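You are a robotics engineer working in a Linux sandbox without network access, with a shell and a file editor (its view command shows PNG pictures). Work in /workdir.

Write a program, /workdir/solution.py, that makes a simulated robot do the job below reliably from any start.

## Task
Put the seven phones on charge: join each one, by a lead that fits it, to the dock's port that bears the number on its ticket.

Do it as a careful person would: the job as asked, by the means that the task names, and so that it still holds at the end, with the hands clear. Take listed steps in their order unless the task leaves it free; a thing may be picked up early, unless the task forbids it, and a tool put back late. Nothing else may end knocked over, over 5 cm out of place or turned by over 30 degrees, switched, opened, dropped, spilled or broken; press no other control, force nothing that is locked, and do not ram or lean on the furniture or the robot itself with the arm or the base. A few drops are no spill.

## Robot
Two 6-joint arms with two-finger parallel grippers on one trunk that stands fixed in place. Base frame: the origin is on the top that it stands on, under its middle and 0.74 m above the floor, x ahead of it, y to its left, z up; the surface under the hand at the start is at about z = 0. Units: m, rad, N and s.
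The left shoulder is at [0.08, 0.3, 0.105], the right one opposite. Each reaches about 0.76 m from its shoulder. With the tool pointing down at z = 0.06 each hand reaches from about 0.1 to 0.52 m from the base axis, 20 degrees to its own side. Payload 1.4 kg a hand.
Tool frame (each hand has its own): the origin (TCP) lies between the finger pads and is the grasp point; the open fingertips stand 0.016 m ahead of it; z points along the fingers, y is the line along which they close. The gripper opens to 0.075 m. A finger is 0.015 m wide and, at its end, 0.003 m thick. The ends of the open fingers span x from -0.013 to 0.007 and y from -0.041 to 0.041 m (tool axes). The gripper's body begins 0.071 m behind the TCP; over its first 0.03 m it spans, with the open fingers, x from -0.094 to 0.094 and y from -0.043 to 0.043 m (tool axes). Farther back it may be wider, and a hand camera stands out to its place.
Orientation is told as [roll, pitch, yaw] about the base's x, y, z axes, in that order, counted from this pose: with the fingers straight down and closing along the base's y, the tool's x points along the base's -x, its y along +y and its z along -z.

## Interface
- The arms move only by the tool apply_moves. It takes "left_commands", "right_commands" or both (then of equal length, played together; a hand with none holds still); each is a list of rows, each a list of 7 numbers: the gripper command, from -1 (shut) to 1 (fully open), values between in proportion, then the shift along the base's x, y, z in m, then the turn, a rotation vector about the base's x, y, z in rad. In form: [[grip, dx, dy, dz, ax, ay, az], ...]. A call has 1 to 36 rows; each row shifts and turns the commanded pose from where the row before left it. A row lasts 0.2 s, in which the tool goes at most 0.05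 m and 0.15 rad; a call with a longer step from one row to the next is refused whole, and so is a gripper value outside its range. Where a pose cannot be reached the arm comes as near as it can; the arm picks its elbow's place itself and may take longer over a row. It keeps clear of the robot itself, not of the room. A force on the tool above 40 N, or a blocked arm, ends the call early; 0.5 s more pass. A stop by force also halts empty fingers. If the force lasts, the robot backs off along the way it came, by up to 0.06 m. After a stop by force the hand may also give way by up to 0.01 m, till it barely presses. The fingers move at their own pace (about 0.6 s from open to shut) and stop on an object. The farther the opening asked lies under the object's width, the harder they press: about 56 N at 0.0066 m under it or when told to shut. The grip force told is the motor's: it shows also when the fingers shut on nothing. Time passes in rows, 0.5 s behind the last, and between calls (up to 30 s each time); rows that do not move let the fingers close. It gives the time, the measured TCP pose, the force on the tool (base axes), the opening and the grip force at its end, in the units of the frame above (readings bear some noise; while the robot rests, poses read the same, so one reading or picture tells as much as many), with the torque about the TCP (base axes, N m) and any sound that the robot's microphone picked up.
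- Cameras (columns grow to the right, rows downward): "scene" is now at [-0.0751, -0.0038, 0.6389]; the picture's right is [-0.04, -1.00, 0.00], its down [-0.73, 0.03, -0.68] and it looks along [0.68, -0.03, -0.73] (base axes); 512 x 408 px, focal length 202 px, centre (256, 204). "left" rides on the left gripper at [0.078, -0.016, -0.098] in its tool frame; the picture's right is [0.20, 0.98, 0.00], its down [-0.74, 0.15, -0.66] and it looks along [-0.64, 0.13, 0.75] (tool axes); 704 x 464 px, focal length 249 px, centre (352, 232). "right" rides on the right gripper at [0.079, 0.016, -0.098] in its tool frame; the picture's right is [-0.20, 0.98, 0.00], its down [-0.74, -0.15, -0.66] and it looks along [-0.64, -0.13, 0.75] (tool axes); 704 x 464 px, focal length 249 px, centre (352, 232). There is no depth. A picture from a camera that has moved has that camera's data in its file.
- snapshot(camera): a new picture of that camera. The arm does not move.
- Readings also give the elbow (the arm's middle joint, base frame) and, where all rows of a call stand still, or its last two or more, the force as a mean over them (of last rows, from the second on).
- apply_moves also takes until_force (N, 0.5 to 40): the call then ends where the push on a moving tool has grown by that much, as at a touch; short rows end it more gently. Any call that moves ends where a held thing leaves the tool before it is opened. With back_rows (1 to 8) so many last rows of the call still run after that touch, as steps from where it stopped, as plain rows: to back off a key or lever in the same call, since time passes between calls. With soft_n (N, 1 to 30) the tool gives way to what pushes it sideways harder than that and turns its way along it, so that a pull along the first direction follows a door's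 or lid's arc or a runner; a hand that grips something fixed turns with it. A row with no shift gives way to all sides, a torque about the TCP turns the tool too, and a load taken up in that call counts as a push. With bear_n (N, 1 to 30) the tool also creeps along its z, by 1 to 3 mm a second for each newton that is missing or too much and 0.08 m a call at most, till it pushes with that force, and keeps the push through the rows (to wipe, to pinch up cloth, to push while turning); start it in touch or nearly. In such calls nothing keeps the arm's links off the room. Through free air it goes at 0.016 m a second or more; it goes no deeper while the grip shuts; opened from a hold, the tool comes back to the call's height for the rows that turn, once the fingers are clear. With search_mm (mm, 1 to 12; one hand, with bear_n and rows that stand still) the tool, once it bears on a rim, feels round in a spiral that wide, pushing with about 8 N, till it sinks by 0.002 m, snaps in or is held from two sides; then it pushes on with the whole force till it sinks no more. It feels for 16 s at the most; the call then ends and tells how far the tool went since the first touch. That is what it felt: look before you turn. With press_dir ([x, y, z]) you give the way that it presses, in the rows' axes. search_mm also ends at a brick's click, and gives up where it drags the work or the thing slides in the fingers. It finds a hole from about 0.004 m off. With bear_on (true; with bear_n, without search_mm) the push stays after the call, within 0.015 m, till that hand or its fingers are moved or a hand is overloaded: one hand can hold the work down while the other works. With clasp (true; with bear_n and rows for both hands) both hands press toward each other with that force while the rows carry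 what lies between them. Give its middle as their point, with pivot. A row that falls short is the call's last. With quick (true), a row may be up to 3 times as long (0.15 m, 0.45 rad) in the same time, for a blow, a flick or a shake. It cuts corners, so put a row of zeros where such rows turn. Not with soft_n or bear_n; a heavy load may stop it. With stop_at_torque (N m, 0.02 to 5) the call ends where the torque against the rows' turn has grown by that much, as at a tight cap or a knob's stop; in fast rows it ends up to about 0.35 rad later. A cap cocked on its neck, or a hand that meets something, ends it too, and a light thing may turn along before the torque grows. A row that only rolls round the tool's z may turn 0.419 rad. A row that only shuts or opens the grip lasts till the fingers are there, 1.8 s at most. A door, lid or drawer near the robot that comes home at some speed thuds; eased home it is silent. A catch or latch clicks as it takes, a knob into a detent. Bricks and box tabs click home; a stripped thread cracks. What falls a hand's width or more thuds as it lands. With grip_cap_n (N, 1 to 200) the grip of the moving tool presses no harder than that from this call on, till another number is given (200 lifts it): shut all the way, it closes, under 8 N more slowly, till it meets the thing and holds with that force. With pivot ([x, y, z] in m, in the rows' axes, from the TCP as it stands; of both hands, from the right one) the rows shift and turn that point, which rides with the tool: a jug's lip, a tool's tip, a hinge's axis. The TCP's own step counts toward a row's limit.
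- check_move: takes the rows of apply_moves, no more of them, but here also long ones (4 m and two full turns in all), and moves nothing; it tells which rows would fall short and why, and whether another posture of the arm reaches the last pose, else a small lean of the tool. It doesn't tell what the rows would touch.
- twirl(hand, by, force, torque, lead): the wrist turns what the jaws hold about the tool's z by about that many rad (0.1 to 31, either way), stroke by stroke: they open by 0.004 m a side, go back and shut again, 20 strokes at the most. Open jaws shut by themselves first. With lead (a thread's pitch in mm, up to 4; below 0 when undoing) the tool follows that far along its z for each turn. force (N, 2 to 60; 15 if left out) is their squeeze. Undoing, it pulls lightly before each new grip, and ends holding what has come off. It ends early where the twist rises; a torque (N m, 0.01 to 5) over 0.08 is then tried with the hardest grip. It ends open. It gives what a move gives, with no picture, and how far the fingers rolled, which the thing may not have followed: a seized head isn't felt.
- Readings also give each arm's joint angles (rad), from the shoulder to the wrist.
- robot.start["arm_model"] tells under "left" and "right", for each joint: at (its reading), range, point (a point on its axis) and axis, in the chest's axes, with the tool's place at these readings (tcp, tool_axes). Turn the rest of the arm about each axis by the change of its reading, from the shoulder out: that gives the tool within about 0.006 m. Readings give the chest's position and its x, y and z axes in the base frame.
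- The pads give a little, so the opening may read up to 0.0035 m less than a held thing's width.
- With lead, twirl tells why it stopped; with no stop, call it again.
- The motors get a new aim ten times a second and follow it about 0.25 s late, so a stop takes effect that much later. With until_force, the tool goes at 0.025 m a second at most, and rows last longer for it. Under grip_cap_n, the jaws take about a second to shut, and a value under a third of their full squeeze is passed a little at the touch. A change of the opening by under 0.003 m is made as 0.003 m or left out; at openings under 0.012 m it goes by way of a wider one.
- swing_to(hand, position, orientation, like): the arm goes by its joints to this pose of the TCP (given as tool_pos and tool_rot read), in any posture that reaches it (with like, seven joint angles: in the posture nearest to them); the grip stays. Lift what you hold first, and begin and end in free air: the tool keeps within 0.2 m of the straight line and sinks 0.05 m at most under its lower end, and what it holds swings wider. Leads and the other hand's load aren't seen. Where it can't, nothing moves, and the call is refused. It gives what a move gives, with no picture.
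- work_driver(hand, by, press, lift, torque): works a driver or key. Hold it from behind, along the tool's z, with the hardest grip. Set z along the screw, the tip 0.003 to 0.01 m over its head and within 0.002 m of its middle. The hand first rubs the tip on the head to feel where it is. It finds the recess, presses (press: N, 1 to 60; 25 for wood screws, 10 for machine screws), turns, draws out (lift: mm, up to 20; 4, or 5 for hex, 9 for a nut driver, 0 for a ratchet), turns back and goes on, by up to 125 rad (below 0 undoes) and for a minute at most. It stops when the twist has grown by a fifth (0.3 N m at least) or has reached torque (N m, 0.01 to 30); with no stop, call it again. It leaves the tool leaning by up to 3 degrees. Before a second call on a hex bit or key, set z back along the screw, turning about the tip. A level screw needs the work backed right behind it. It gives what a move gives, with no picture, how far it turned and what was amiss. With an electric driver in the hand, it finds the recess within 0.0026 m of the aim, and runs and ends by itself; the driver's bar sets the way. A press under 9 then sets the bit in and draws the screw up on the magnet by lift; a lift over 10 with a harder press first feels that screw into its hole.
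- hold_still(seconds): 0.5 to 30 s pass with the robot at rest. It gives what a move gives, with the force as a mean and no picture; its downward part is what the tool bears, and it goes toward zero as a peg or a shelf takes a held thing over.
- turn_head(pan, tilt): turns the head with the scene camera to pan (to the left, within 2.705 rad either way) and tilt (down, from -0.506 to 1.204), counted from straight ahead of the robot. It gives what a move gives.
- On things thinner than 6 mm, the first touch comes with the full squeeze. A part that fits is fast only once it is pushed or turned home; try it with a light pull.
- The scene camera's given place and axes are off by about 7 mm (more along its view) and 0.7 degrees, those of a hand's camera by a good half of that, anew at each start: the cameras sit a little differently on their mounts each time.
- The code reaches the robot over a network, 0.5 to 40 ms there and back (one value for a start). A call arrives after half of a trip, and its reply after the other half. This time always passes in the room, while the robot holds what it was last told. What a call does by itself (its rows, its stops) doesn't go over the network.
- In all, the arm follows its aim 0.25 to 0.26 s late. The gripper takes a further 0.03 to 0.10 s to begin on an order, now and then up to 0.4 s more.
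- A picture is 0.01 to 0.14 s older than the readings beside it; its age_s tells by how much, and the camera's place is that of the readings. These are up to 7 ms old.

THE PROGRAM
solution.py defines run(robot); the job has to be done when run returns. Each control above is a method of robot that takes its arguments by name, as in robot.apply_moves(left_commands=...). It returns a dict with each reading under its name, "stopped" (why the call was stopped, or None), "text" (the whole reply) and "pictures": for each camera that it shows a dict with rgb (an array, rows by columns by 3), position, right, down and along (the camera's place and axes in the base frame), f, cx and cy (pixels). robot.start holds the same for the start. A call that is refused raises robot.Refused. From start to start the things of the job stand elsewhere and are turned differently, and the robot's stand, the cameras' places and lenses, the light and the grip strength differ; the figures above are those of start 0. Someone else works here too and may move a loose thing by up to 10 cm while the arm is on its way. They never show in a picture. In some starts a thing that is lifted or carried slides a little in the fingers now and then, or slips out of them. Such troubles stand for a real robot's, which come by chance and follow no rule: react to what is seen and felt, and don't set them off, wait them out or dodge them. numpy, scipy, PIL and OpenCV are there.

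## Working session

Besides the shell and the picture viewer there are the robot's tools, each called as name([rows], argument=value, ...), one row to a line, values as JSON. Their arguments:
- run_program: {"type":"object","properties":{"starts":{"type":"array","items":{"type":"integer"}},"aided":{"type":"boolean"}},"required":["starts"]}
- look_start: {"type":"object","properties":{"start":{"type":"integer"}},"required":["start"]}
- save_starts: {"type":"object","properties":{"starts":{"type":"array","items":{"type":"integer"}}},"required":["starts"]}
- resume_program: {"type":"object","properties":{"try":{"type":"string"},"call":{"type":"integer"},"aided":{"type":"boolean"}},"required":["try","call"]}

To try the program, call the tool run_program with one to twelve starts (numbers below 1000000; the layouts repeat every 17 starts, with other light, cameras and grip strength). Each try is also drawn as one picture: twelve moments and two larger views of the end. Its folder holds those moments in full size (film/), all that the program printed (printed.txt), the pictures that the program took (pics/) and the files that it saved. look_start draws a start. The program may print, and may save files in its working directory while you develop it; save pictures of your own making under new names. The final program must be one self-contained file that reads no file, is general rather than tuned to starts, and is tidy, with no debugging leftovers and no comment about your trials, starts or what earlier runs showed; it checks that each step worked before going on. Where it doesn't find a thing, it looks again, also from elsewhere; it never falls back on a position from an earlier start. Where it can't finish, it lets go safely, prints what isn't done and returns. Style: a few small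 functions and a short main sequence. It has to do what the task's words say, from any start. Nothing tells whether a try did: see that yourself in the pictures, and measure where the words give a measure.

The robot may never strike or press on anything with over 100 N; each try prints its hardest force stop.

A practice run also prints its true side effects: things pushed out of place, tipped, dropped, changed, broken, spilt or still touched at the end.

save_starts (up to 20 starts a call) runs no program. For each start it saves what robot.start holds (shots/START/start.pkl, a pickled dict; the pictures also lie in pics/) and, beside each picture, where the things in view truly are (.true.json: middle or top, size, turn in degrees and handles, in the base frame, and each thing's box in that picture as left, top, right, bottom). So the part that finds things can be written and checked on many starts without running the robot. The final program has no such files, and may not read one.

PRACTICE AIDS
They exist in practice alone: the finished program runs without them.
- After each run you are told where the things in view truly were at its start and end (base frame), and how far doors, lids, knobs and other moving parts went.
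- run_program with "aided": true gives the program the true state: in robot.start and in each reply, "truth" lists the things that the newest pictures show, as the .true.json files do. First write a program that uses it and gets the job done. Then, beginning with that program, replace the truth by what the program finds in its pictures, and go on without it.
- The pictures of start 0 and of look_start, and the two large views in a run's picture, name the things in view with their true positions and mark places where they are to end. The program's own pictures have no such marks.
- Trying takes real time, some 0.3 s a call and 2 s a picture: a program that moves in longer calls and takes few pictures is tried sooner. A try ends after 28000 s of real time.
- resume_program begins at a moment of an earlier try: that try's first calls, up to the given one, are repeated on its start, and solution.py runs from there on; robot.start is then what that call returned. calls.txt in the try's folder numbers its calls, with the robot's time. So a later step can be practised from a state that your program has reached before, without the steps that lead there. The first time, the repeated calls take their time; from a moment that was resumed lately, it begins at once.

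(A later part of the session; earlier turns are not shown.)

```bash
cd /workdir; cat p1.py
```

```text
"""Put seven phones on charge: join each, by a lead that fits, to the port named on its ticket.

Places are in the dock's frame: x into the dock from its face, y to the left, z up from the table.
The dock is the landmark by which every hand picture tells where the hand truly is.
A plug's frame lies in the middle of its body's front, with x along the pin.
"""
from collections import Counter, namedtuple
from functools import partial
from itertools import product

import cv2
import numpy as np
from numpy.linalg import inv, norm, solve
from scipy.optimize import linear_sum_assignment
from scipy.spatial.distance import cdist
from scipy.spatial.transform import Rotation

MM = 0.001
PITCH = 0.088
PORT_Y = (3.5 - np.arange(8)) * PITCH
PHONE_Y = (3 - np.arange(7)) * PITCH
OVERHANG = 0.013
CABLE = 0.0038
GOOD_FIT = 0.75

Kind = namedtuple("Kind", "length width height pin hole_width hole_height socket_z ticket_z")
KINDS = {
    "wide": Kind(0.026, 0.016, 0.008, 0.009, 0.0136, 0.0058, 0.0217, None),
    "slim": Kind(0.022, 0.012, 0.007, 0.006, 0.0090, 0.0030, 0.0644, 0.0686),
    "round": Kind(0.022, 0.009, 0.009, 0.010, 0.0057, 0.0057, 0.0664, 0.0726),
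}
# Red, green and blue as shares of the table's, which takes out the light and the camera's cast.
METAL = np.array([0.84, 1.0, 1.36])
COLOURS = {"black": (0.31, 0.38, 0.52), "grey": (0.88, 1.07, 1.52), "white": (1.32, 1.58, 2.14),
           "red": (1.11, 0.44, 0.55), "yellow": (1.3, 1.31, 0.52), "green": (0.37, 1.0, 0.82),
           "blue": (0.33, 0.64, 1.6)}

DOWN = np.diag([-1.0, 1.0, -1.0, 1.0])
# A finger's corners in the tool's frame, with y counted from its pad.
FINGER = MM * np.array([(x, y, z) for z, xs, thick in ((16, (-8, 4), 2.5), (-34, (-54, 7), 20), (-64, (-63, 7), 20))
                        for x in xs for y in (0, thick)])
PALM = MM * np.array([(x, y, z) for x in (-63, 14) for y in (-40, 40) for z in (-66, -100)])
SEEN_TIP = MM * np.array([3, 1.6, 14.5])


# ---------------------------------------------------------------- geometry

def pose(position=(0, 0, 0), turn=(0, 0, 0)):
    T = np.eye(4)
    T[:3, :3] = Rotation.from_rotvec(turn).as_matrix()
    T[:3, 3] = position
    return T


def shift(x=0.0, y=0.0, z=0.0):
    return pose((x, y, z))


def turn_of(T):
    return Rotation.from_matrix(T[:3, :3]).as_rotvec()


def heading(T):
    return np.arctan2(T[1, 0], T[0, 0])


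def place(T, points):
    return np.asarray(points) @ T[:3, :3].T + T[:3, 3]


def gap(goal, T):
    """The shift and turn that take T to the goal."""
    return np.r_[goal[:3, 3] - T[:3, 3], turn_of(goal[:3, :3] @ T[:3, :3].T)]


def nudge(T, step):
    return pose(T[:3, 3] + step[:3], step[3:]) @ shift(*-T[:3, 3]) @ T


def spread(metres, radians):
    return np.diag(np.repeat([metres, radians], 3) ** 2)


def grid(*axes):
    return np.stack(np.meshgrid(*axes, indexing="ij"), -1).squeeze()


def span(first_mm, last_mm, step_mm=0.25):
    return MM * np.linspace(first_mm, last_mm, round(abs(last_mm - first_mm) / step_mm) + 1)


def fingers(opening):
    return [(FINGER + (0, opening / 2, 0)) * (1, side, 1) for side in (1, -1)]


def corners(x0, x1, width, height):
    return grid((x0, x1), (-width / 2, width / 2), (-height / 2, height / 2)).reshape(-1, 3)


# ---------------------------------------------------------------- pictures

def blur(image, sigma):
    return cv2.GaussianBlur(np.float32(image), (0, 0), sigma)


def sample(image, pixels):
    flat = np.float32(pixels).reshape(-1, 2)
    rows = np.pad(flat, ((0, -len(flat) % 1024), (0, 0))).reshape(-1, 1024, 2)
    values = cv2.remap(image, rows, None, cv2.INTER_CUBIC, borderMode=cv2.BORDER_REPLICATE)
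    return values.reshape(-1, *image.shape[2:])[:len(flat)].reshape(pixels.shape[:-1] + image.shape[2:])


def hull_mask(shape, pixels):
    outline = cv2.convexHull(np.int32(np.rint(pixels * 16)))
    return cv2.fillConvexPoly(np.zeros(shape, np.uint8), outline, 1, shift=4)


class View:
    """A picture; those of the hand cameras, which hang upside down, are turned upright."""

    def __init__(self, picture, way=-1):
        self.rgb = np.ascontiguousarray(picture["rgb"][::way, ::way], np.float32)
        self.grey = self.rgb.mean(2)
        self.hidden = np.zeros(self.grey.shape, np.uint8)
        self.focal, self.centre = picture["f"], np.array([picture["cx"], picture["cy"]]) - 0.5
        axes = np.column_stack([way * picture["right"], way * picture["down"], picture["along"]])
        self.camera = pose(picture["position"], turn_of(axes))

    def project(self, points):
        return points[..., :2] / np.maximum(points[..., 2:], 0.01) * self.focal + self.centre

    def pixels(self, points):
        return self.project(place(inv(self.camera), points))

    def hide(self, points):
        """Leave out what a convex body covers; its corners are given in the camera's frame."""
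        self.hidden |= cv2.dilate(hull_mask(self.grey.shape, self.project(points)), disc(2))

    def shows(self, pixels):
        inside = ((pixels > 3) & (pixels < np.array(self.grey.shape[::-1]) - 4)).all(-1)
        return inside & (sample(self.hidden, pixels) == 0)

    def normals(self, edges):
        """Where edge points lie in the picture, and the way across each to its bright side."""
        at = self.pixels(edges[:, :3])
        along, bright = (self.pixels(edges[:, :3] + 1e-4 * edges[:, i:i + 3]) - at for i in (3, 6))
        across = along[:, ::-1] * (-1, 1) / (norm(along, axis=1, keepdims=True) + 1e-12)
        return at, across * np.sign((across * bright).sum(1, keepdims=True))


# ---------------------------------------------------------------- the dock

def edge_line(start, end, count, bright):
    """Rows of a point, the way along the edge and the way to its bright side."""
    points = np.linspace(start, end, count + 2)[1:-1]
    return np.hstack([points, np.tile(np.r_[(end - start) / norm(end - start), bright / norm(bright)], (count, 1))])


def edge_frame(middle, half_a, half_b, count, bright_inside):
    middle, a, b = np.array([middle, half_a, half_b])
    return np.vstack([edge_line(middle + out - along, middle + out + along, count, -out if bright_inside else out)
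                      for out, along in ((a, b), (-a, b), (b, a), (-b, a))])


def socket_pose(kind, y):
    return shift(0 if kind == "wide" else -OVERHANG, y, KINDS[kind].socket_z)


def socket_edges(kind, y):
    middle, half_y, half_z = socket_pose(kind, y)[:3, 3], KINDS[kind].hole_width / 2, KINDS[kind].hole_height / 2
    if kind == "round":
        out = np.array([(0, np.cos(a), np.sin(a)) for a in np.arange(14) * np.pi / 7])
        return np.hstack([middle + half_y * out, np.cross(out, (1, 0, 0)), out])
    return edge_frame(middle, (0, half_y, 0), (0, 0, half_z), 4, False)


class Dock:
    """The edges of the dock's number plates, ports, phone sockets and tickets."""

    def __init__(self):
        self.pose = np.eye(4)
        self.kinds = ["slim"] * len(PHONE_Y)
        self.filled = {}

    def sockets(self):
        return [("wide", y) for y in PORT_Y] + list(zip(self.kinds, PHONE_Y))

    def edges(self, eye_z=1.0):
        parts = [edge_frame((0, y + 0.0078, 0.0234), (0, 0.0243, 0), (0, 0, 0.0199), 9, True) for y in PORT_Y]
        parts += [edge_frame((0.0275, y, KINDS[kind].ticket_z), (0.0185, 0, 0), (0, 0.0185, 0), 7, True)
                  for kind, y in zip(self.kinds, PHONE_Y) if eye_z > KINDS[kind].ticket_z + 0.02]
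        return np.vstack(parts + [socket_edges(kind, y) for kind, y in self.sockets() if y not in self.filled])

    def clearance(self, points):
        """How near the points come to the dock, its phones and the plugs that are in."""
        x, z, body = points[:, 0], points[:, 2], grid(span(-5, -25, 10), 0, 0)
        return min(np.maximum(-x, z - 0.06).min(), np.maximum(-OVERHANG - x, abs(z - 0.069) - 0.011).min(),
                   *(cdist(points, place(socket_pose(kind, y), body)).min() - 0.008 for y, kind in self.filled.items()))

    def leads_between(self, *ys):
        """The heights of the leads that hang between these places."""
        return [KINDS[kind].socket_z for y, kind in self.filled.items() if min(ys) - 0.01 < y < max(ys) + 0.01]


def best_camera(view, edges, trials):
    """Of the trial camera poses, the one that lays the edges best on the picture's."""
    slope = np.dstack(np.gradient(blur(np.log(view.grey + 15), 2.0))[::-1])
    slope = slope * (view.hidden == 0)[..., None] / (norm(slope, axis=2, keepdims=True) + 0.02)
    across = view.normals(edges)[1]
    scores = []
    for part in np.array_split(inv(trials), len(trials) // 500 + 1):
        at = view.project(edges[:, :3] @ part[:, :3, :3].transpose(0, 2, 1) + part[:, None, :3, 3])
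        scores.append(((sample(slope, at) * across).sum(2) * view.shows(at)).sum(1))
    return trials[np.concatenate(scores).argmax()]


def find_edges(image, at, across, reach):
    """How far across each point the nearest rise in brightness lies, and how far to trust it."""
    steps = np.arange(-reach - 1, reach + 1.01, 0.5)
    profile = sample(image, at[:, None] + steps[:, None] * across[:, None])
    rise = profile[:, 2:] - profile[:, :-2]
    peak = 1 + (rise[:, 1:-1] * np.exp(-0.3 * (steps[2:-2] / reach) ** 2)).argmax(1)
    row = np.arange(len(peak))
    before, top, after = (rise[row, peak + i] for i in (-1, 0, 1))
    between = np.clip((before - after) / np.minimum(2 * (before - 2 * top + after), -1e-6), -1, 1)
    return steps[peak + 1] + 0.5 * between, np.clip(top / (profile[row, peak + 1] + 15) / 0.05 - 0.3, 0, 1)


def fit_camera(view, edges, guess, doubt):
    """Refine the view's camera pose on the edges; gives its covariance and the share of edges that agree."""
    image, prior = blur(view.grey, 0.7), inv(doubt)
    for reach in (8, 6, 4, 3, 2, 1.5, 1.5):
        seen = edges[view.shows(view.pixels(edges[:, :3]))]
        if len(seen) < 50:
            return doubt, 0
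        at, across = view.normals(seen)
        offset, trust = find_edges(image, at, across, reach)
        moved = [view.project(place(inv(nudge(view.camera, step)), seen[:, :3])) for step in 1e-5 * np.eye(6)]
        slope = ((moved - at) * across).sum(2).T / 1e-5
        step = np.zeros(6)
        for _ in range(6):
            weight = trust / (1 + ((offset - slope @ step) / (0.3 * reach)) ** 2) ** 2 / (0.5 * reach) ** 2
            information = slope.T * weight @ slope + prior
            step = solve(information, slope.T @ (weight * offset) - prior @ gap(view.camera, guess))
        view.camera = nudge(view.camera, step)
    return inv(information), np.mean((abs(offset - slope @ step) < 0.7) & (trust > 0.3))


def find_dock(view, edges):
    """The dock's rough pose in the base frame, from the scene camera."""
    camera = view.camera
    spots = grid(np.arange(0.36, 0.56, 0.006), np.arange(-0.24, 0.24, 0.008), np.arange(-0.15, 0.16, 0.025))
    view.camera = shift(-0.46) @ camera
    trials = inv([pose((x, y, 0), (0, 0, yaw)) for x, y, yaw in spots.reshape(-1, 3)]) @ camera
    return camera @ inv(best_camera(view, edges[::3], trials))


def aim_camera(view, edges, steps=3):
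    """Turn the view's camera to where it fits the edges best, by at most so many steps of three pixels."""
    angles = 0.012 * np.arange(-steps, steps + 1)
    turns = grid(angles, angles, angles[1::2]).reshape(-1, 3)
    view.camera = best_camera(view, edges[::2], view.camera @ np.array([pose(turn=turn) for turn in turns]))


def search_camera(view, edges):
    """Place a camera whose guess may be many degrees off. The ports repeat, so the guess settles which is which."""
    guess, fits = view.camera, {}
    for offset in 0.015 * np.vstack([np.zeros(3), np.eye(3), -np.eye(3)]):
        view.camera = shift(*offset) @ guess
        aim_camera(view, edges, 13)
        for _ in range(4):
            share = fit_camera(view, edges, view.camera, spread(0.03, 0.1))[1]
            view.camera = shift(y=PITCH * np.round((guess - view.camera)[1, 3] / PITCH)) @ view.camera
        fits[share] = view.camera
        if share > GOOD_FIT:
            break
    view.camera = fits[max(fits)]


def miscount(views, edges):
    """The ports repeat, so all the views may lie one port off; gives the shift that sets them right."""
    def agreement(offset):
        count = 0
        for view in views:
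            at, across = view.normals(edges - offset * np.eye(9)[1])
            away, trust = find_edges(blur(view.grey, 0.7), at, across, 1.5)
            count += np.where((abs(away) < 1) & (trust > 0.3), 1, -1) @ view.shows(at)
        return count

    return shift(y=max((0, PITCH, -PITCH), key=agreement))


def patches(views, points):
    """The grey values at the points in each view that shows them all, the nearest view first."""
    views = sorted(views, key=lambda view: norm(view.camera[:3, 3] - points[0, 0]))
    return [sample(view.grey, view.pixels(points)) for view in views if view.shows(view.pixels(points)).all()]


def read_tickets(views, kinds):
    """For each phone the y of the port whose number looks like the one on its ticket."""
    tickets = [patches(views, (0, y, KINDS[kind].ticket_z) + grid(span(38.5, 10), span(13, -13), 0))
               for kind, y in zip(kinds, PHONE_Y)]
    plates = [patches(views, grid(0, y + span(30, 10), span(36, 11)).swapaxes(0, 1)) for y in PORT_Y]
    if not all(tickets + plates):
        return None
    scores = np.array([[max(cv2.matchTemplate(a, b, cv2.TM_CCOEFF_NORMED).max() for a in ticket for b in plate)
                        for plate in plates] for ticket in tickets])
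    phones, ports = linear_sum_assignment(-scores)
    DEBUG.update(scores=scores)  # dev
    return PORT_Y[ports] if scores[phones, ports].min() > 0.6 else None


def socket_contrast(views, kind, y):
    """How plainly an empty socket of this kind shows at y, as a dark hole in a light rim; 0 if no view shows the place."""
    half = np.array([KINDS[kind].hole_width, KINDS[kind].hole_height]) / 2
    reach_y, reach_z = np.ceil(half / MM) + 3
    around = grid(0, span(-reach_y, reach_y), span(-reach_z, reach_z))
    offsets = around[6:-6, 6:-6, 1:]
    beyond = norm(offsets, axis=2) - half[0] if kind == "round" else (abs(offsets) - half).max(2)
    hole, rim = beyond < -0.3 * MM, (beyond > 0.1 * MM) & (beyond < 1.2 * MM)
    template = np.float32(rim / rim.sum() - hole / hole.sum())
    shots = patches(views, place(socket_pose(kind, y), around))[:3]
    return sum(cv2.matchTemplate(np.log(shot + 30), template, cv2.TM_CCORR).max() / len(shots) for shot in shots)


def read_socket(views, y):
    """Whether the phone at y has a slim or a round socket."""
    scores = {kind: socket_contrast(views, kind, y) for kind in ("slim", "round")}
    DEBUG.setdefault("sock", []).append(scores)  # dev
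    return max(scores, key=scores.get) if all(scores.values()) else None


# ---------------------------------------------------------------- plugs

Sighting = namedtuple("Sighting", "quality colour kind pose cable room roundness")
POSSIBLE, LIKELY, SURE = 0.35, 0.65, 0.95


def colour_gap(image, colour, darkest, brightest):
    """How far each pixel is from the colour under any light in that range."""
    light = np.clip(image @ colour / (colour @ colour), darkest, brightest)
    return norm(image - light[..., None] * colour, axis=-1)


def colour_name(colour):
    gaps = {name: norm(np.log(colour / known)) for name, known in COLOURS.items()}
    return min(gaps, key=gaps.get) if min(gaps.values()) < 0.55 else None


def window(image, spot, radius):
    return image[spot[0] - radius:spot[0] + radius + 1, spot[1] - radius:spot[1] + radius + 1]


def disc(radius):
    return cv2.getStructuringElement(cv2.MORPH_ELLIPSE, (2 * radius + 1,) * 2)


class TableMap:
    """A view redrawn as from above, a pixel to the millimetre, with colours as shares of the table's."""

    def __init__(self, view):
        self.eye = view.camera[:3, 3]
        self.origin = np.array([-0.42, self.eye[1] - 0.36, 0.0045])
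        points = self.origin + MM * grid(np.arange(470), np.arange(720), 0)
        at = view.pixels(points)
        self.shown = view.shows(at) & (norm(points - self.eye, axis=2) < 2.8 * self.eye[2])
        known = self.shown & np.pad(np.ones((370, 620), bool), 50)
        rgb = np.maximum(sample(view.rgb, at), 0) + 8
        usual = np.median(rgb[known], axis=0)
        bare = (known & (colour_gap(rgb / usual, np.ones(3), 0.6, 1.5) < 0.09))[..., None].repeat(3, 2)
        table = (blur(rgb * bare, 10) + 0.02 * usual) / (blur(bare, 10) + 0.02)
        self.colour = np.where(known[..., None], rgb / table, 1)
        self.cover = colour_gap(self.colour, np.ones(3), 0.72, 1.15)

    def values(self, image, points):
        return sample(image, (points[..., :2] - self.origin[:2])[..., ::-1] / MM)

    def room(self, spot, own, cable):
        """A function that tells how far points lie from all things but this plug and its cable."""
        free = np.uint8(blur(self.cover, 0.8) < 0.2)
        free[-53:] = window(free, spot, 46)[own] = 1
        cv2.polylines(free, [np.int32([(T[:3, 3] - self.origin)[1::-1] / MM for T in cable])], False, 1, 10)
        distance = cv2.distanceTransform(cv2.morphologyEx(free, cv2.MORPH_CLOSE, disc(1)), cv2.DIST_L2, 5)
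        return partial(self.values, MM * np.where(self.shown, distance, np.minimum(distance, 15)))

    def trace(self, start, colour):
        """Poses 5 mm apart along the cable that runs back from the start."""
        likeness = np.float32(np.minimum(self.cover, 0.3) - np.minimum(colour_gap(self.colour, colour, 0.4, 1.1), 0.5))
        poses, ray = [start], grid(span(-2, -16, 2), 0, 0)
        for _ in range(19):
            bends = [poses[-1] @ pose(turn=(0, 0, bend)) for bend in np.linspace(-0.4, 0.4, 9)]
            poses.append(max(bends, key=lambda T: self.values(likeness, place(T, ray)).sum()) @ shift(-0.005))
        return poses

    def outline(self, points, corner, size):
        """Where a convex body covers the map, in the square window at that corner."""
        rays = points - self.eye
        flat = self.eye + rays * (self.origin[2] - self.eye[2]) / rays[:, 2:]
        return hull_mask((size, size), ((flat - self.origin)[:, :2] / MM - corner)[:, ::-1]) > 0

    def parts(self, kind, plug, spot, radius):
        """Masks of a plug's top, whole body, pin and cable."""
        length, width, height, pin, pin_width, pin_height = KINDS[kind][:6]
        box = corners(0.7 * MM - length, -0.7 * MM, width - 1.4 * MM, height - MM)
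        top, body, nose, tail = (self.outline(place(plug, points), spot - radius, 2 * radius + 1) for points in (
            box[1::2] * (1, 0.6, 1), box, corners(0, pin - 0.5 * MM, pin_width - 2 * MM, pin_height - 1.5 * MM),
            corners(-length - 0.016, -length, 0.003, 0.002)))
        return top, body, nose & ~body, tail & ~body

    def evidence(self, spot, colour):
        """How much more each pixel round the spot looks like the plug's top, side and pin than like anything else."""
        around, other = window(self.colour, spot, 46), np.minimum(window(self.cover, spot, 46), 0.3)
        top, side, metal = (colour_gap(around, *shades) for shades in (
            (colour, 0.85, 1.15), (colour, 0.4, 1.1), (METAL, 0.4, 0.9)))
        rivals = ((top, np.minimum(other, metal + 0.1)), (side, other), (metal, np.minimum(other, top + 0.1)))
        return np.float32(np.dstack([np.tanh(3 * (rival - own) / (rival + own + 0.02)) for own, rival in rivals]))

    def match(self, evidence, kind, spot):
        """The score and pose of the best plug of this kind whose body lies about at that pixel."""
        def attempt(yaw):
            plug = pose(self.origin + MM * np.r_[spot, 0], (0, 0, yaw)) @ shift(KINDS[kind].length / 2)
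            top, body, nose, tail = self.parts(kind, plug, spot, 34)
            scores = cv2.matchTemplate(evidence, np.float32(np.dstack([top, body & ~top | tail, nose])), cv2.TM_CCORR)
            best = np.exp((scores - scores.max()) / 4)
            offset = (np.indices(scores.shape) * best).sum((1, 2)) / best.sum() - 12
            return scores.max(), yaw, shift(*offset * MM) @ plug

        rough = max(map(attempt, np.arange(24) * np.pi / 12))[1]
        return max(map(attempt, rough + np.arange(-4, 5) * 0.04))[::2]

    def sightings(self, wanted):
        """The plugs of the kinds wanted for each colour; the thickest spots that are not table are tried first."""
        solid = np.uint8(blur(self.cover, 0.8) > 0.17)
        untried = 1 - cv2.dilate(cv2.erode(solid, disc(17)), disc(30))
        for _ in range(60):
            depth = blur(cv2.distanceTransform(solid, cv2.DIST_L2, 5), 1) * untried
            if depth.max() < 3.8:
                return
            spot = np.array(np.unravel_index(depth.argmax(), depth.shape))
            window(untried, spot, 5)[:] = 0
            slant = (self.origin[:2] + MM * spot - self.eye[:2]) / self.eye[2]
            colour = np.median(window(self.colour, spot + np.int32(3 * slant), 2), axis=(0, 1))
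            if not wanted.get(name := colour_name(colour)):
                continue
            evidence = self.evidence(spot, colour)
            fits = {kind: self.match(evidence, kind, spot) for kind in wanted[name]}
            kind = max(fits, key=lambda kind: fits[kind][0] + 75 * (kind == "wide"))
            plug = fits[kind][1]
            top, body, nose, tail = self.parts(kind, plug, spot, 46)
            near, far = (cv2.dilate(np.uint8(body | nose | tail), disc(radius)) > 0 for radius in (2, 5))
            filled, wired, spilt = ((evidence[part, 1] > 0).mean() for part in (body, tail, far & ~near))
            tipped, hidden = (evidence[nose, 2] > 0).sum() / (nose.sum() + 1), 1 - window(self.shown, spot, 46)[far].mean()
            remote = norm(plug[:3, 3] - self.eye) + norm(np.log(colour / COLOURS[name]))
            quality = 0.32 + filled + 0.35 * tipped + 0.25 * wired - 2.5 * spilt - hidden - 1.2 * remote
            DEBUG.update(fits=fits, quality=(filled, spilt, wired, tipped, hidden, remote))  # dev
            if quality > LIKELY:
                window(solid, spot, 46)[near] = 0
            if quality > POSSIBLE:
                cable = self.trace(plug @ shift(-KINDS[kind].length), colour)
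                yield Sighting(quality, name, kind, plug, cable, self.room(spot, near, cable),
                               fits["round"][0] - fits["slim"][0] if kind != "wide" else 0)
DEBUG = {}  # dev
```

```bash
cd /workdir; ls runs | tail -15; cat tmp/sum.py | head -60; grep -E '==|lay|SEATED|pop|inspect' runs/028*90*/printed.txt | head -90
```

```text
027_start82
027_start83
027_start84
028_start85
028_start86
028_start87
028_start88
028_start89
028_start90
028_start94
028_start95
028_start96
028_start97
028_start98
028_start99
import re,sys,glob,numpy as np
def arrs(l): return [np.array(x.replace(',',' ').split(),float) for x in re.findall(r'\[([-\d\. ,e]+)\]',l)]
quiet='-q' in sys.argv
for d in sorted(sum([glob.glob(f'runs/{a}' if 'start' in a else f'runs/{a}_start*') for a in sys.argv[1:] if a[0]!='-'],[]),key=lambda d:int(d.split('start')[1])):
    T=open(d+'/printed.txt').read(); out=[]; prev=None
    for m,part in zip(re.findall(r'(\d+) \d+s == ',T),T.split(' == ')[1:]):
        L=part.split('\n'); w=L[0].split(); a=arrs(L[0]); body=True
        if w[0]=='check': s='c'+w[1][:4]+w[2][0].upper()
        else:
            s=f"{w[0][:4]}{w[1][0].upper()}"
            if not a: s+=' NOTFOUND'
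            else:
                s+='(%d,%d,%d)'%tuple(a[0])+'P'*(w[2]=='park')
                if L[0].endswith('None'): s+='NOGRASP'
                else:
                    g=re.sub(r"np\.\w+\(|[()' ]",'',L[0][L[0].index("('"):]).split(','); body='True' in g[4]
                    s+=('' if body else 'tug'+g[3])+('' if float(g[1])==0 else 'y'+g[1])+('' if g[2]=='0.72' else 't'+g[2])
        for l in L:
            if ' held [' in l:
                wd=float(l.split('width')[1].split()[0])*1e3; z=float(l.split('tip z')[1].split()[0])*1e3
                if z>4.8 or (abs(wd-{'w':14.8,'s':11.2,'r':8}[w[1][0]])>.35 if body else not .4<wd<3.8): s+=f' w{wd:.1f}z{z:.1f}'
            if ' nose ' in l and abs(float(l.split()[3])-1)>1.6: t=arrs(l); s+=' n'+l.split()[3]+(f'/t{t[0][2]:.1f}' if t else '')
            if ' lag ' in l and np.linalg.norm(arrs(l)[0][:3])>20: s+=' LAG%d'%np.linalg.norm(arrs(l)[0][:3])
            if '!!' in l and ('heard: snap' not in l or w[0]=='check' or 'pop' in l): s+=' !'+l.split()[0]+('blk' if 'blocked' in l else 'reach' if 'reach' in l else 'FORCE' if 'force' in l else 'left' if 'left the tool' in l else l.split('!!')[1][6:40].replace('heard: ','').strip())
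            if ' lay ' in l: s+=' lay%d,%d'%tuple(arrs(l)[0][:2])
            for k in ('sweep','edge','sunk','MISSING'):
                if ' '+k in l: s+=' '+k.upper()
        s=re.sub(r'( !\d+reach| SWEEP){4,}',' STUCK',s)
        p=part.count(' peck '); s+=f' p{p}' if p>1 or p and 'SEATED' not in part else ''
        s+=' OK' if 'SEATED' in part else ''
        if quiet and re.fullmatch(r'\S+\)( p2)? OK',s): out.append(s.split('(')[0]+'+'); prev=None; continue
        if re.fullmatch(r'c\S+',s): out.append('c+'); prev=None; continue
        k=re.sub(r'\(.*?\)','',s)
        if k==prev: out[-1]+='"'
        else: out.append(m+':'+s)
        prev=k
    e=re.search(r'(\d+ \d+s) END (\d+)',T)
    print(d[5:],e and f'END {e.group(2)} in {e.group(1)}',' | '.join(out).replace('+ | ','+ ').replace('c+ ','c').replace('c+','c'))
23 60s == white wide try 0 [-109 297 -23] to [0 308 0] q1.28 ('left', 0, 0.72, 23, True)
56 99s SEATED white wide
62 114s == white slim park 0 [-106 217 -52] to [-13 176 0] q1.39 ('left', 0, 0.72, 19, True)
71 125s   lay [-84 264 0] 
78 135s == red wide try 0 [-46 216 7] to [0 220 0] q1.27 ('left', 0, 0.72, 23, True)
111 178s SEATED red wide
115 182s == red slim park 0 [-41 174 0] to [-13 264 0] q1.19 ('left', 0, 0.72, 19, True)
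124 198s   lay [-84 136 0] 
132 206s == white slim try 0 [-52 244 -25] to [-13 176 0] q1.15 ('left', 0, 0.72, 19, True)
167 250s SEATED white slim
171 254s == red slim try 0 [-59 125 -30] to [-13 264 0] q1.31 ('left', 0, 0.72, 19, True)
217 304s SEATED red slim
222 311s == black wide park 0 [-89 -83 20] to [0 132 0] q1.25 ('right', 0, 0.72, 23, True)
231 323s   lay [-88 -52 0] 
241 337s == black slim try 0 [-72 -121 5] to [-13 -88 0] q1.41 ('right', 0, 0.72, 19, True)
274 372s SEATED black slim
278 376s == yellow wide try 0 [-58 -178 22] to [0 -132 0] q1.18 ('right', 0, 0.72, 23, True)
311 411s SEATED yellow wide
315 416s == yellow round try 0 [-41 -216 -13] to [-13 -176 0] q0.97 ('right', 0, 0.72, 19, True)
346 446s SEATED yellow round
350 451s == green slim park 0 [-39 -334 -17] to [-13 -264 0] q1.24 ('right', 0, 0.72, 19, True)
359 460s   lay [-84 -352 0] 
366 468s == green wide try 0 [-26 -299 -15] to [0 -308 0] q1.13 ('right', 0, 0.72, 23, True)
401 503s SEATED green wide
405 507s == green slim try 0 [-37 -371 -13] to [-13 -264 0] q1.28 ('right', 0, 0.72, 19, True)
442 544s SEATED green slim
446 549s == black wide try 0 [-32 -32 13] to [0 -220 0] q1.27 ('right', 0, 0.72, 23, True)
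489 591s SEATED black wide
493 596s == blue slim try 0 [-16 -1 17] to [-13 0 0] q1.05 ('right', 0, 0.72, 19, True)
534 640s SEATED blue slim
539 648s == grey wide park 0 [-89 111 10] to [0 -44 0] q1.35 ('right', 0, 0.72, 23, True)
549 662s   lay [-133 92 0] 
556 670s == blue wide try 0 [-25 37 5] to [0 132 0] q1.17 ('left', 0, 0.72, 46, False)
566 684s   lay [-111 44 0] 
575 697s == blue wide try 1 [-47 65 28] to [0 132 0] q1.20 ('right', 0, 0.72, 23, True)
617 742s SEATED blue wide
622 752s == grey wide try 0 [-102 100 5] to [0 -44 0] q1.08 ('right', -0.4, 0.72, 20, True)
640 773s !! right heard: pop
671 800s SEATED grey wide
691 825s inspect 1 blackw:0.46 greyw:0.06 whitew:0.03 redw:0.24 yelloww:0.13 greenw:0.31 bluew:1.00 blacks:0.22 whites:0.02 reds:0.03 yellowr:0.18 greens:0.19 blues:0.00
692 828s == check blue wide
711 850s == blue wide try 2 [-9 86 70] to [0 132 0] q1.04 None
720 873s == blue wide try 3 [-9 87 70] to [0 132 0] q1.30 None
725 884s == blue wide try 4 [-9 86 70] to [0 132 0] q1.06 None
734 905s == blue wide park 5 [-9 87 70] to [0 132 0] q1.27 None
739 916s == blue wide park 5 [-9 86 70] to [0 132 0] q1.06 None
741 920s == grey round try 0 [-94 48 82] to [-13 88 0] q1.11 ('right', 0, 0.72, 19, True)
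772 958s SEATED grey round
783 979s == blue wide try 5 [-9 86 70] to [0 132 0] q1.06 None
789 993s == blue wide try 6 [-9 86 70] to [0 132 0] q1.04 None
792 1000s == blue wide try 7 [-9 86 70] to [0 132 0] q0.97 None
797 1010s == blue wide try 8 [-9 86 70] to [0 132 0] q1.07 None
799 1013s == blue wide try 9 [-9 86 70] to [0 132 0] q1.00 None
801 1016s == blue wide try 10 [-9 86 70] to [0 132 0] q1.04 None
803 1019s == blue wide try 11 [-9 86 70] to [0 132 0] q1.02 None
805 1022s == blue wide try 12 [-9 86 70] to [0 132 0] q1.03 None
807 1025s == blue wide try 13 [-9 86 70] to [0 132 0] q1.07 None
809 1028s == blue wide try 14 [-9 86 70] to [0 132 0] q1.00 None
817 1044s == blue wide try 15 [-9 86 70] to [0 132 0] q1.04 None
822 1054s == blue wide try 16 [-9 85 70] to [0 132 0] q1.02 None
831 1074s == blue wide try 17 [-9 86 70] to [0 132 0] q1.07 None
837 1087s == blue wide try 18 [-9 86 70] to [0 132 0] q1.07 None
843 1101s == blue wide try 19 [-9 86 70] to [0 132 0] q1.01 None
849 1115s == blue wide try 20 [-9 86 70] to [0 132 0] q1.06 None
851 1118s == blue wide try 21 [-9 86 70] to [0 132 0] q1.02 None
853 1121s == blue wide try 22 [-9 86 70] to [0 132 0] q1.04 None
855 1124s == blue wide try 23 [-9 86 70] to [0 132 0] q1.05 None
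857 1127s == blue wide try 24 [-8 86 68] to [0 132 0] q1.05 None
859 1130s == blue wide try 25 [-9 86 70] to [0 132 0] q1.06 None
861 1133s == blue wide try 26 [-9 86 70] to [0 132 0] q1.05 None
866 1142s == blue wide try 27 [-9 85 70] to [0 132 0] q0.98 None
875 1163s == blue wide try 28 [-9 86 70] to [0 132 0] q1.05 None
880 1172s == blue wide try 29 [-9 86 70] to [0 132 0] q0.96 None
885 1182s == blue wide try 30 [-9 86 70] to [0 132 0] q1.05 None
888 1189s == blue wide try 31 [-9 85 70] to [0 132 0] q1.00 None
893 1198s == blue wide try 32 [-9 86 70] to [0 132 0] q1.06 None
895 1202s == blue wide try 33 [-9 86 70] to [0 132 0] q1.01 None
897 1204s == blue wide try 34 [-9 86 70] to [0 132 0] q1.03 None
899 1208s == blue wide try 35 [-9 86 70] to [0 132 0] q1.03 None
901 1211s == blue wide try 36 [-9 86 70] to [0 132 0] q1.02 None
903 1214s == blue wide try 37 [-9 86 70] to [0 132 0] q1.03 None
905 1217s == blue wide try 38 [-9 86 70] to [0 132 0] q1.07 None
910 1226s == blue wide try 39 [-9 85 70] to [0 132 0] q0.96 None
928 1250s inspect 0 blackw:0.48 greyw:0.04 whitew:0.03 redw:0.22 yelloww:0.15 greenw:0.31 blacks:0.20 greyr:0.19 whites:0.02 reds:0.04 yellowr:0.19 greens:0.21 blues:-0.01
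```

```bash
cd /workdir; cat tmp/top.py; python tmp/top.py 2 028_start90:711,028_start90:622 2>&1 | tail -3
```

```text
"""top.py COLS RUNDIR:k,k ... : overlook views redrawn from above"""
import sys; sys.path.insert(0,'/workdir/dev')
from lg import *
tiles=[]
for a in sys.argv[2:]:
    d,sel=a.split(':'); lg=Log(d)
    ks=[k for k in range(1,len(lg.L)) if lg.L[k][0]=='snapshot' and k in lg.V and lg.V[k][2][2,3]>.17]
    for k in map(int,sel.split(',')):
        k=ks[k] if k<0 else min(ks,key=lambda j:abs(j-k)); v=lg.view(k); x,y=v.camera[:2,3]
        at=v.pixels((0,y,0.004)+grid(span(20,-230,.9),span(170,-170,.9),0))
        im=np.uint8(255*(np.clip(sample(v.rgb,at),0,255)/255)**.7)[...,::-1].copy(); im[at[...,1]>464]=0
        cv2.putText(im,f'{d[4:]} {k} y{y*1e3:.0f}',(3,272),0,.5,(0,255,255),1); tiles.append(im)
sheet(tiles,int(sys.argv[1]))
    d,sel=a.split(':'); lg=Log(d)
    ^^^^^
ValueError: too many values to unpack (expected 2)
```

```bash
cd /workdir; python tmp/top.py 3 028_start90:622,711,720,783,789,797 2>&1 | tail -3; cat tmp/dry.py; cat dev/lg.py
```

```text
"""plan-only dry run: surveyed poses from logs, ideal moves"""
import sys,re,glob; sys.path.insert(0,'dev')
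from lg import *
class R: pass
for d in sys.argv[1:]:
    L=[]
    with open(f'runs/{d}/log.pkl','rb') as f:
        for _ in range(24): L.append(pickle.load(f))
    st=L[0][2]
    for p in st['pictures'].values(): p['rgb']=cv2.imdecode(p['png'],1)[...,::-1]
    R.start=st; job=Job(R); job.dock.kinds=['slim','slim','round','slim','slim','round','slim']; job.ports=PORT_Y[[1,0,4,2,6,5,7]]
    for m in re.finditer(r'saw (\w+) (\w+) \[(.*?)\] (\S+) (\S+)',open(f'runs/{d}/printed.txt').read().split(' == ')[0]):
        p=(job.wide if m.group(2)=='wide' else job.small)[m.group(1)]; x,y,a=map(float,m.group(3).split())
        if float(m.group(5))>p.quality: p.quality=float(m.group(5)); p.pose=pose((x*MM,y*MM,0),(0,0,np.radians(a)))
    for c in ('grey','yellow'): job.small[c].roundness=50; job.small[c].weight=1
    job.assign(); job.mark_tangles(); out=[]
    nm=lambda p:p.colour[:4]+p.kind[0].upper()
    while p:=job.next_plug():
        if b:=job.in_the_way(p):
            b=b[0]; pts=np.vstack([place(o.pose,grid(span(5,-120,5),0,0))[:,:2] for o in job.loose() if o is not b and o.pose is not None])
            b.room=lambda q:(cdist(q.reshape(-1,2),pts).min(1)-.004).reshape(q.shape[:-1])
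            s=job.free_spots(b,b.middle()[1])[0]; out.append('%s(%d>%d,%d)'%(nm(b),b.middle()[1]*1e3,s[1]*1e3,s[0]*1e3)); b.pose=shift(s[0]+.025,s[1]); b.moves_for[p]+=1
        else: p.seated=True; out.append(nm(p)[:2]+nm(p)[-1])
    print(d,*out)
import sys,pickle; sys.path.insert(0,'/workdir/dev'); sys.path.insert(0,'/workdir')
from rec import load
import solution as S
from solution import *
class Log:
    def __init__(s,d):
        s.L=load(f'/workdir/runs/{d}/log.pkl',False); s.V={}; s.text=open(f'/workdir/runs/{d}/printed.txt').read().split('\n')
        with open(f'/workdir/runs/{d}/views.pkl','rb') as f:
            while True:
                try: r=pickle.load(f)
                except Exception: break
                s.V[r[0]]=r[1:]
    def view(s,n):
        side,q,cam,mount,w,bias=s.V[min((k for k in s.V if s.V[k][0] in s.L[n][2]["pictures"]),key=lambda k:abs(k-n))][:6]; p=dict(s.L[n][2]['pictures'][side]); p['rgb']=cv2.imdecode(p['png'],1)[...,::-1]
        v=View(p); v.camera=cam; v.mount=mount; v.side=side; v.width=w; v.angles=q
        for f in fingers(w): v.hidden|=cv2.dilate(hull_mask(v.grey.shape,v.project(place(inv(mount),f))),disc(2))
        return v
    def true(s,n,colour,wide):
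        for t in s.L[n][2].get('truth') or []:
            w=t['name'].split()
            if w[-1]=='plug' and w[0]==colour and (w[1]=='wide')==wide:
                k=KINDS[w[1]]
                return pose(t['centre'],(0,0,np.radians(t['yaw']+90)))@pose(turn=(0,np.radians(90-t['tilt']),0))@shift((k.length-k.pin)/2)
    def jobs(s):
        for part in '\n'.join(s.text).split(' == ')[1:]:
            L=part.split('\n'); yield L[0].split()[:2],L
def crop(v,centre,r=(40,35),k=4,txt=''):
    x,y=np.int32(centre); im=np.pad(v.rgb,((200,200),(200,200),(0,0)))[200+y-r[1]:200+y+r[1],200+x-r[0]:200+x+r[0]]
    im=cv2.resize(np.uint8(255*(im/255)**.7),None,fx=k,fy=k,interpolation=cv2.INTER_CUBIC)[...,::-1].copy()
    cv2.putText(im,txt,(3,14),0,.5,(0,255,255),1); return im
def sheet(tiles,c,out='/workdir/tmp/a.png'):
    tiles=list(tiles)
    while len(tiles)%c: tiles.append(tiles[0]*0)
    cv2.imwrite(out,np.vstack([np.hstack(tiles[i:i+c]) for i in range(0,len(tiles),c)]))
```

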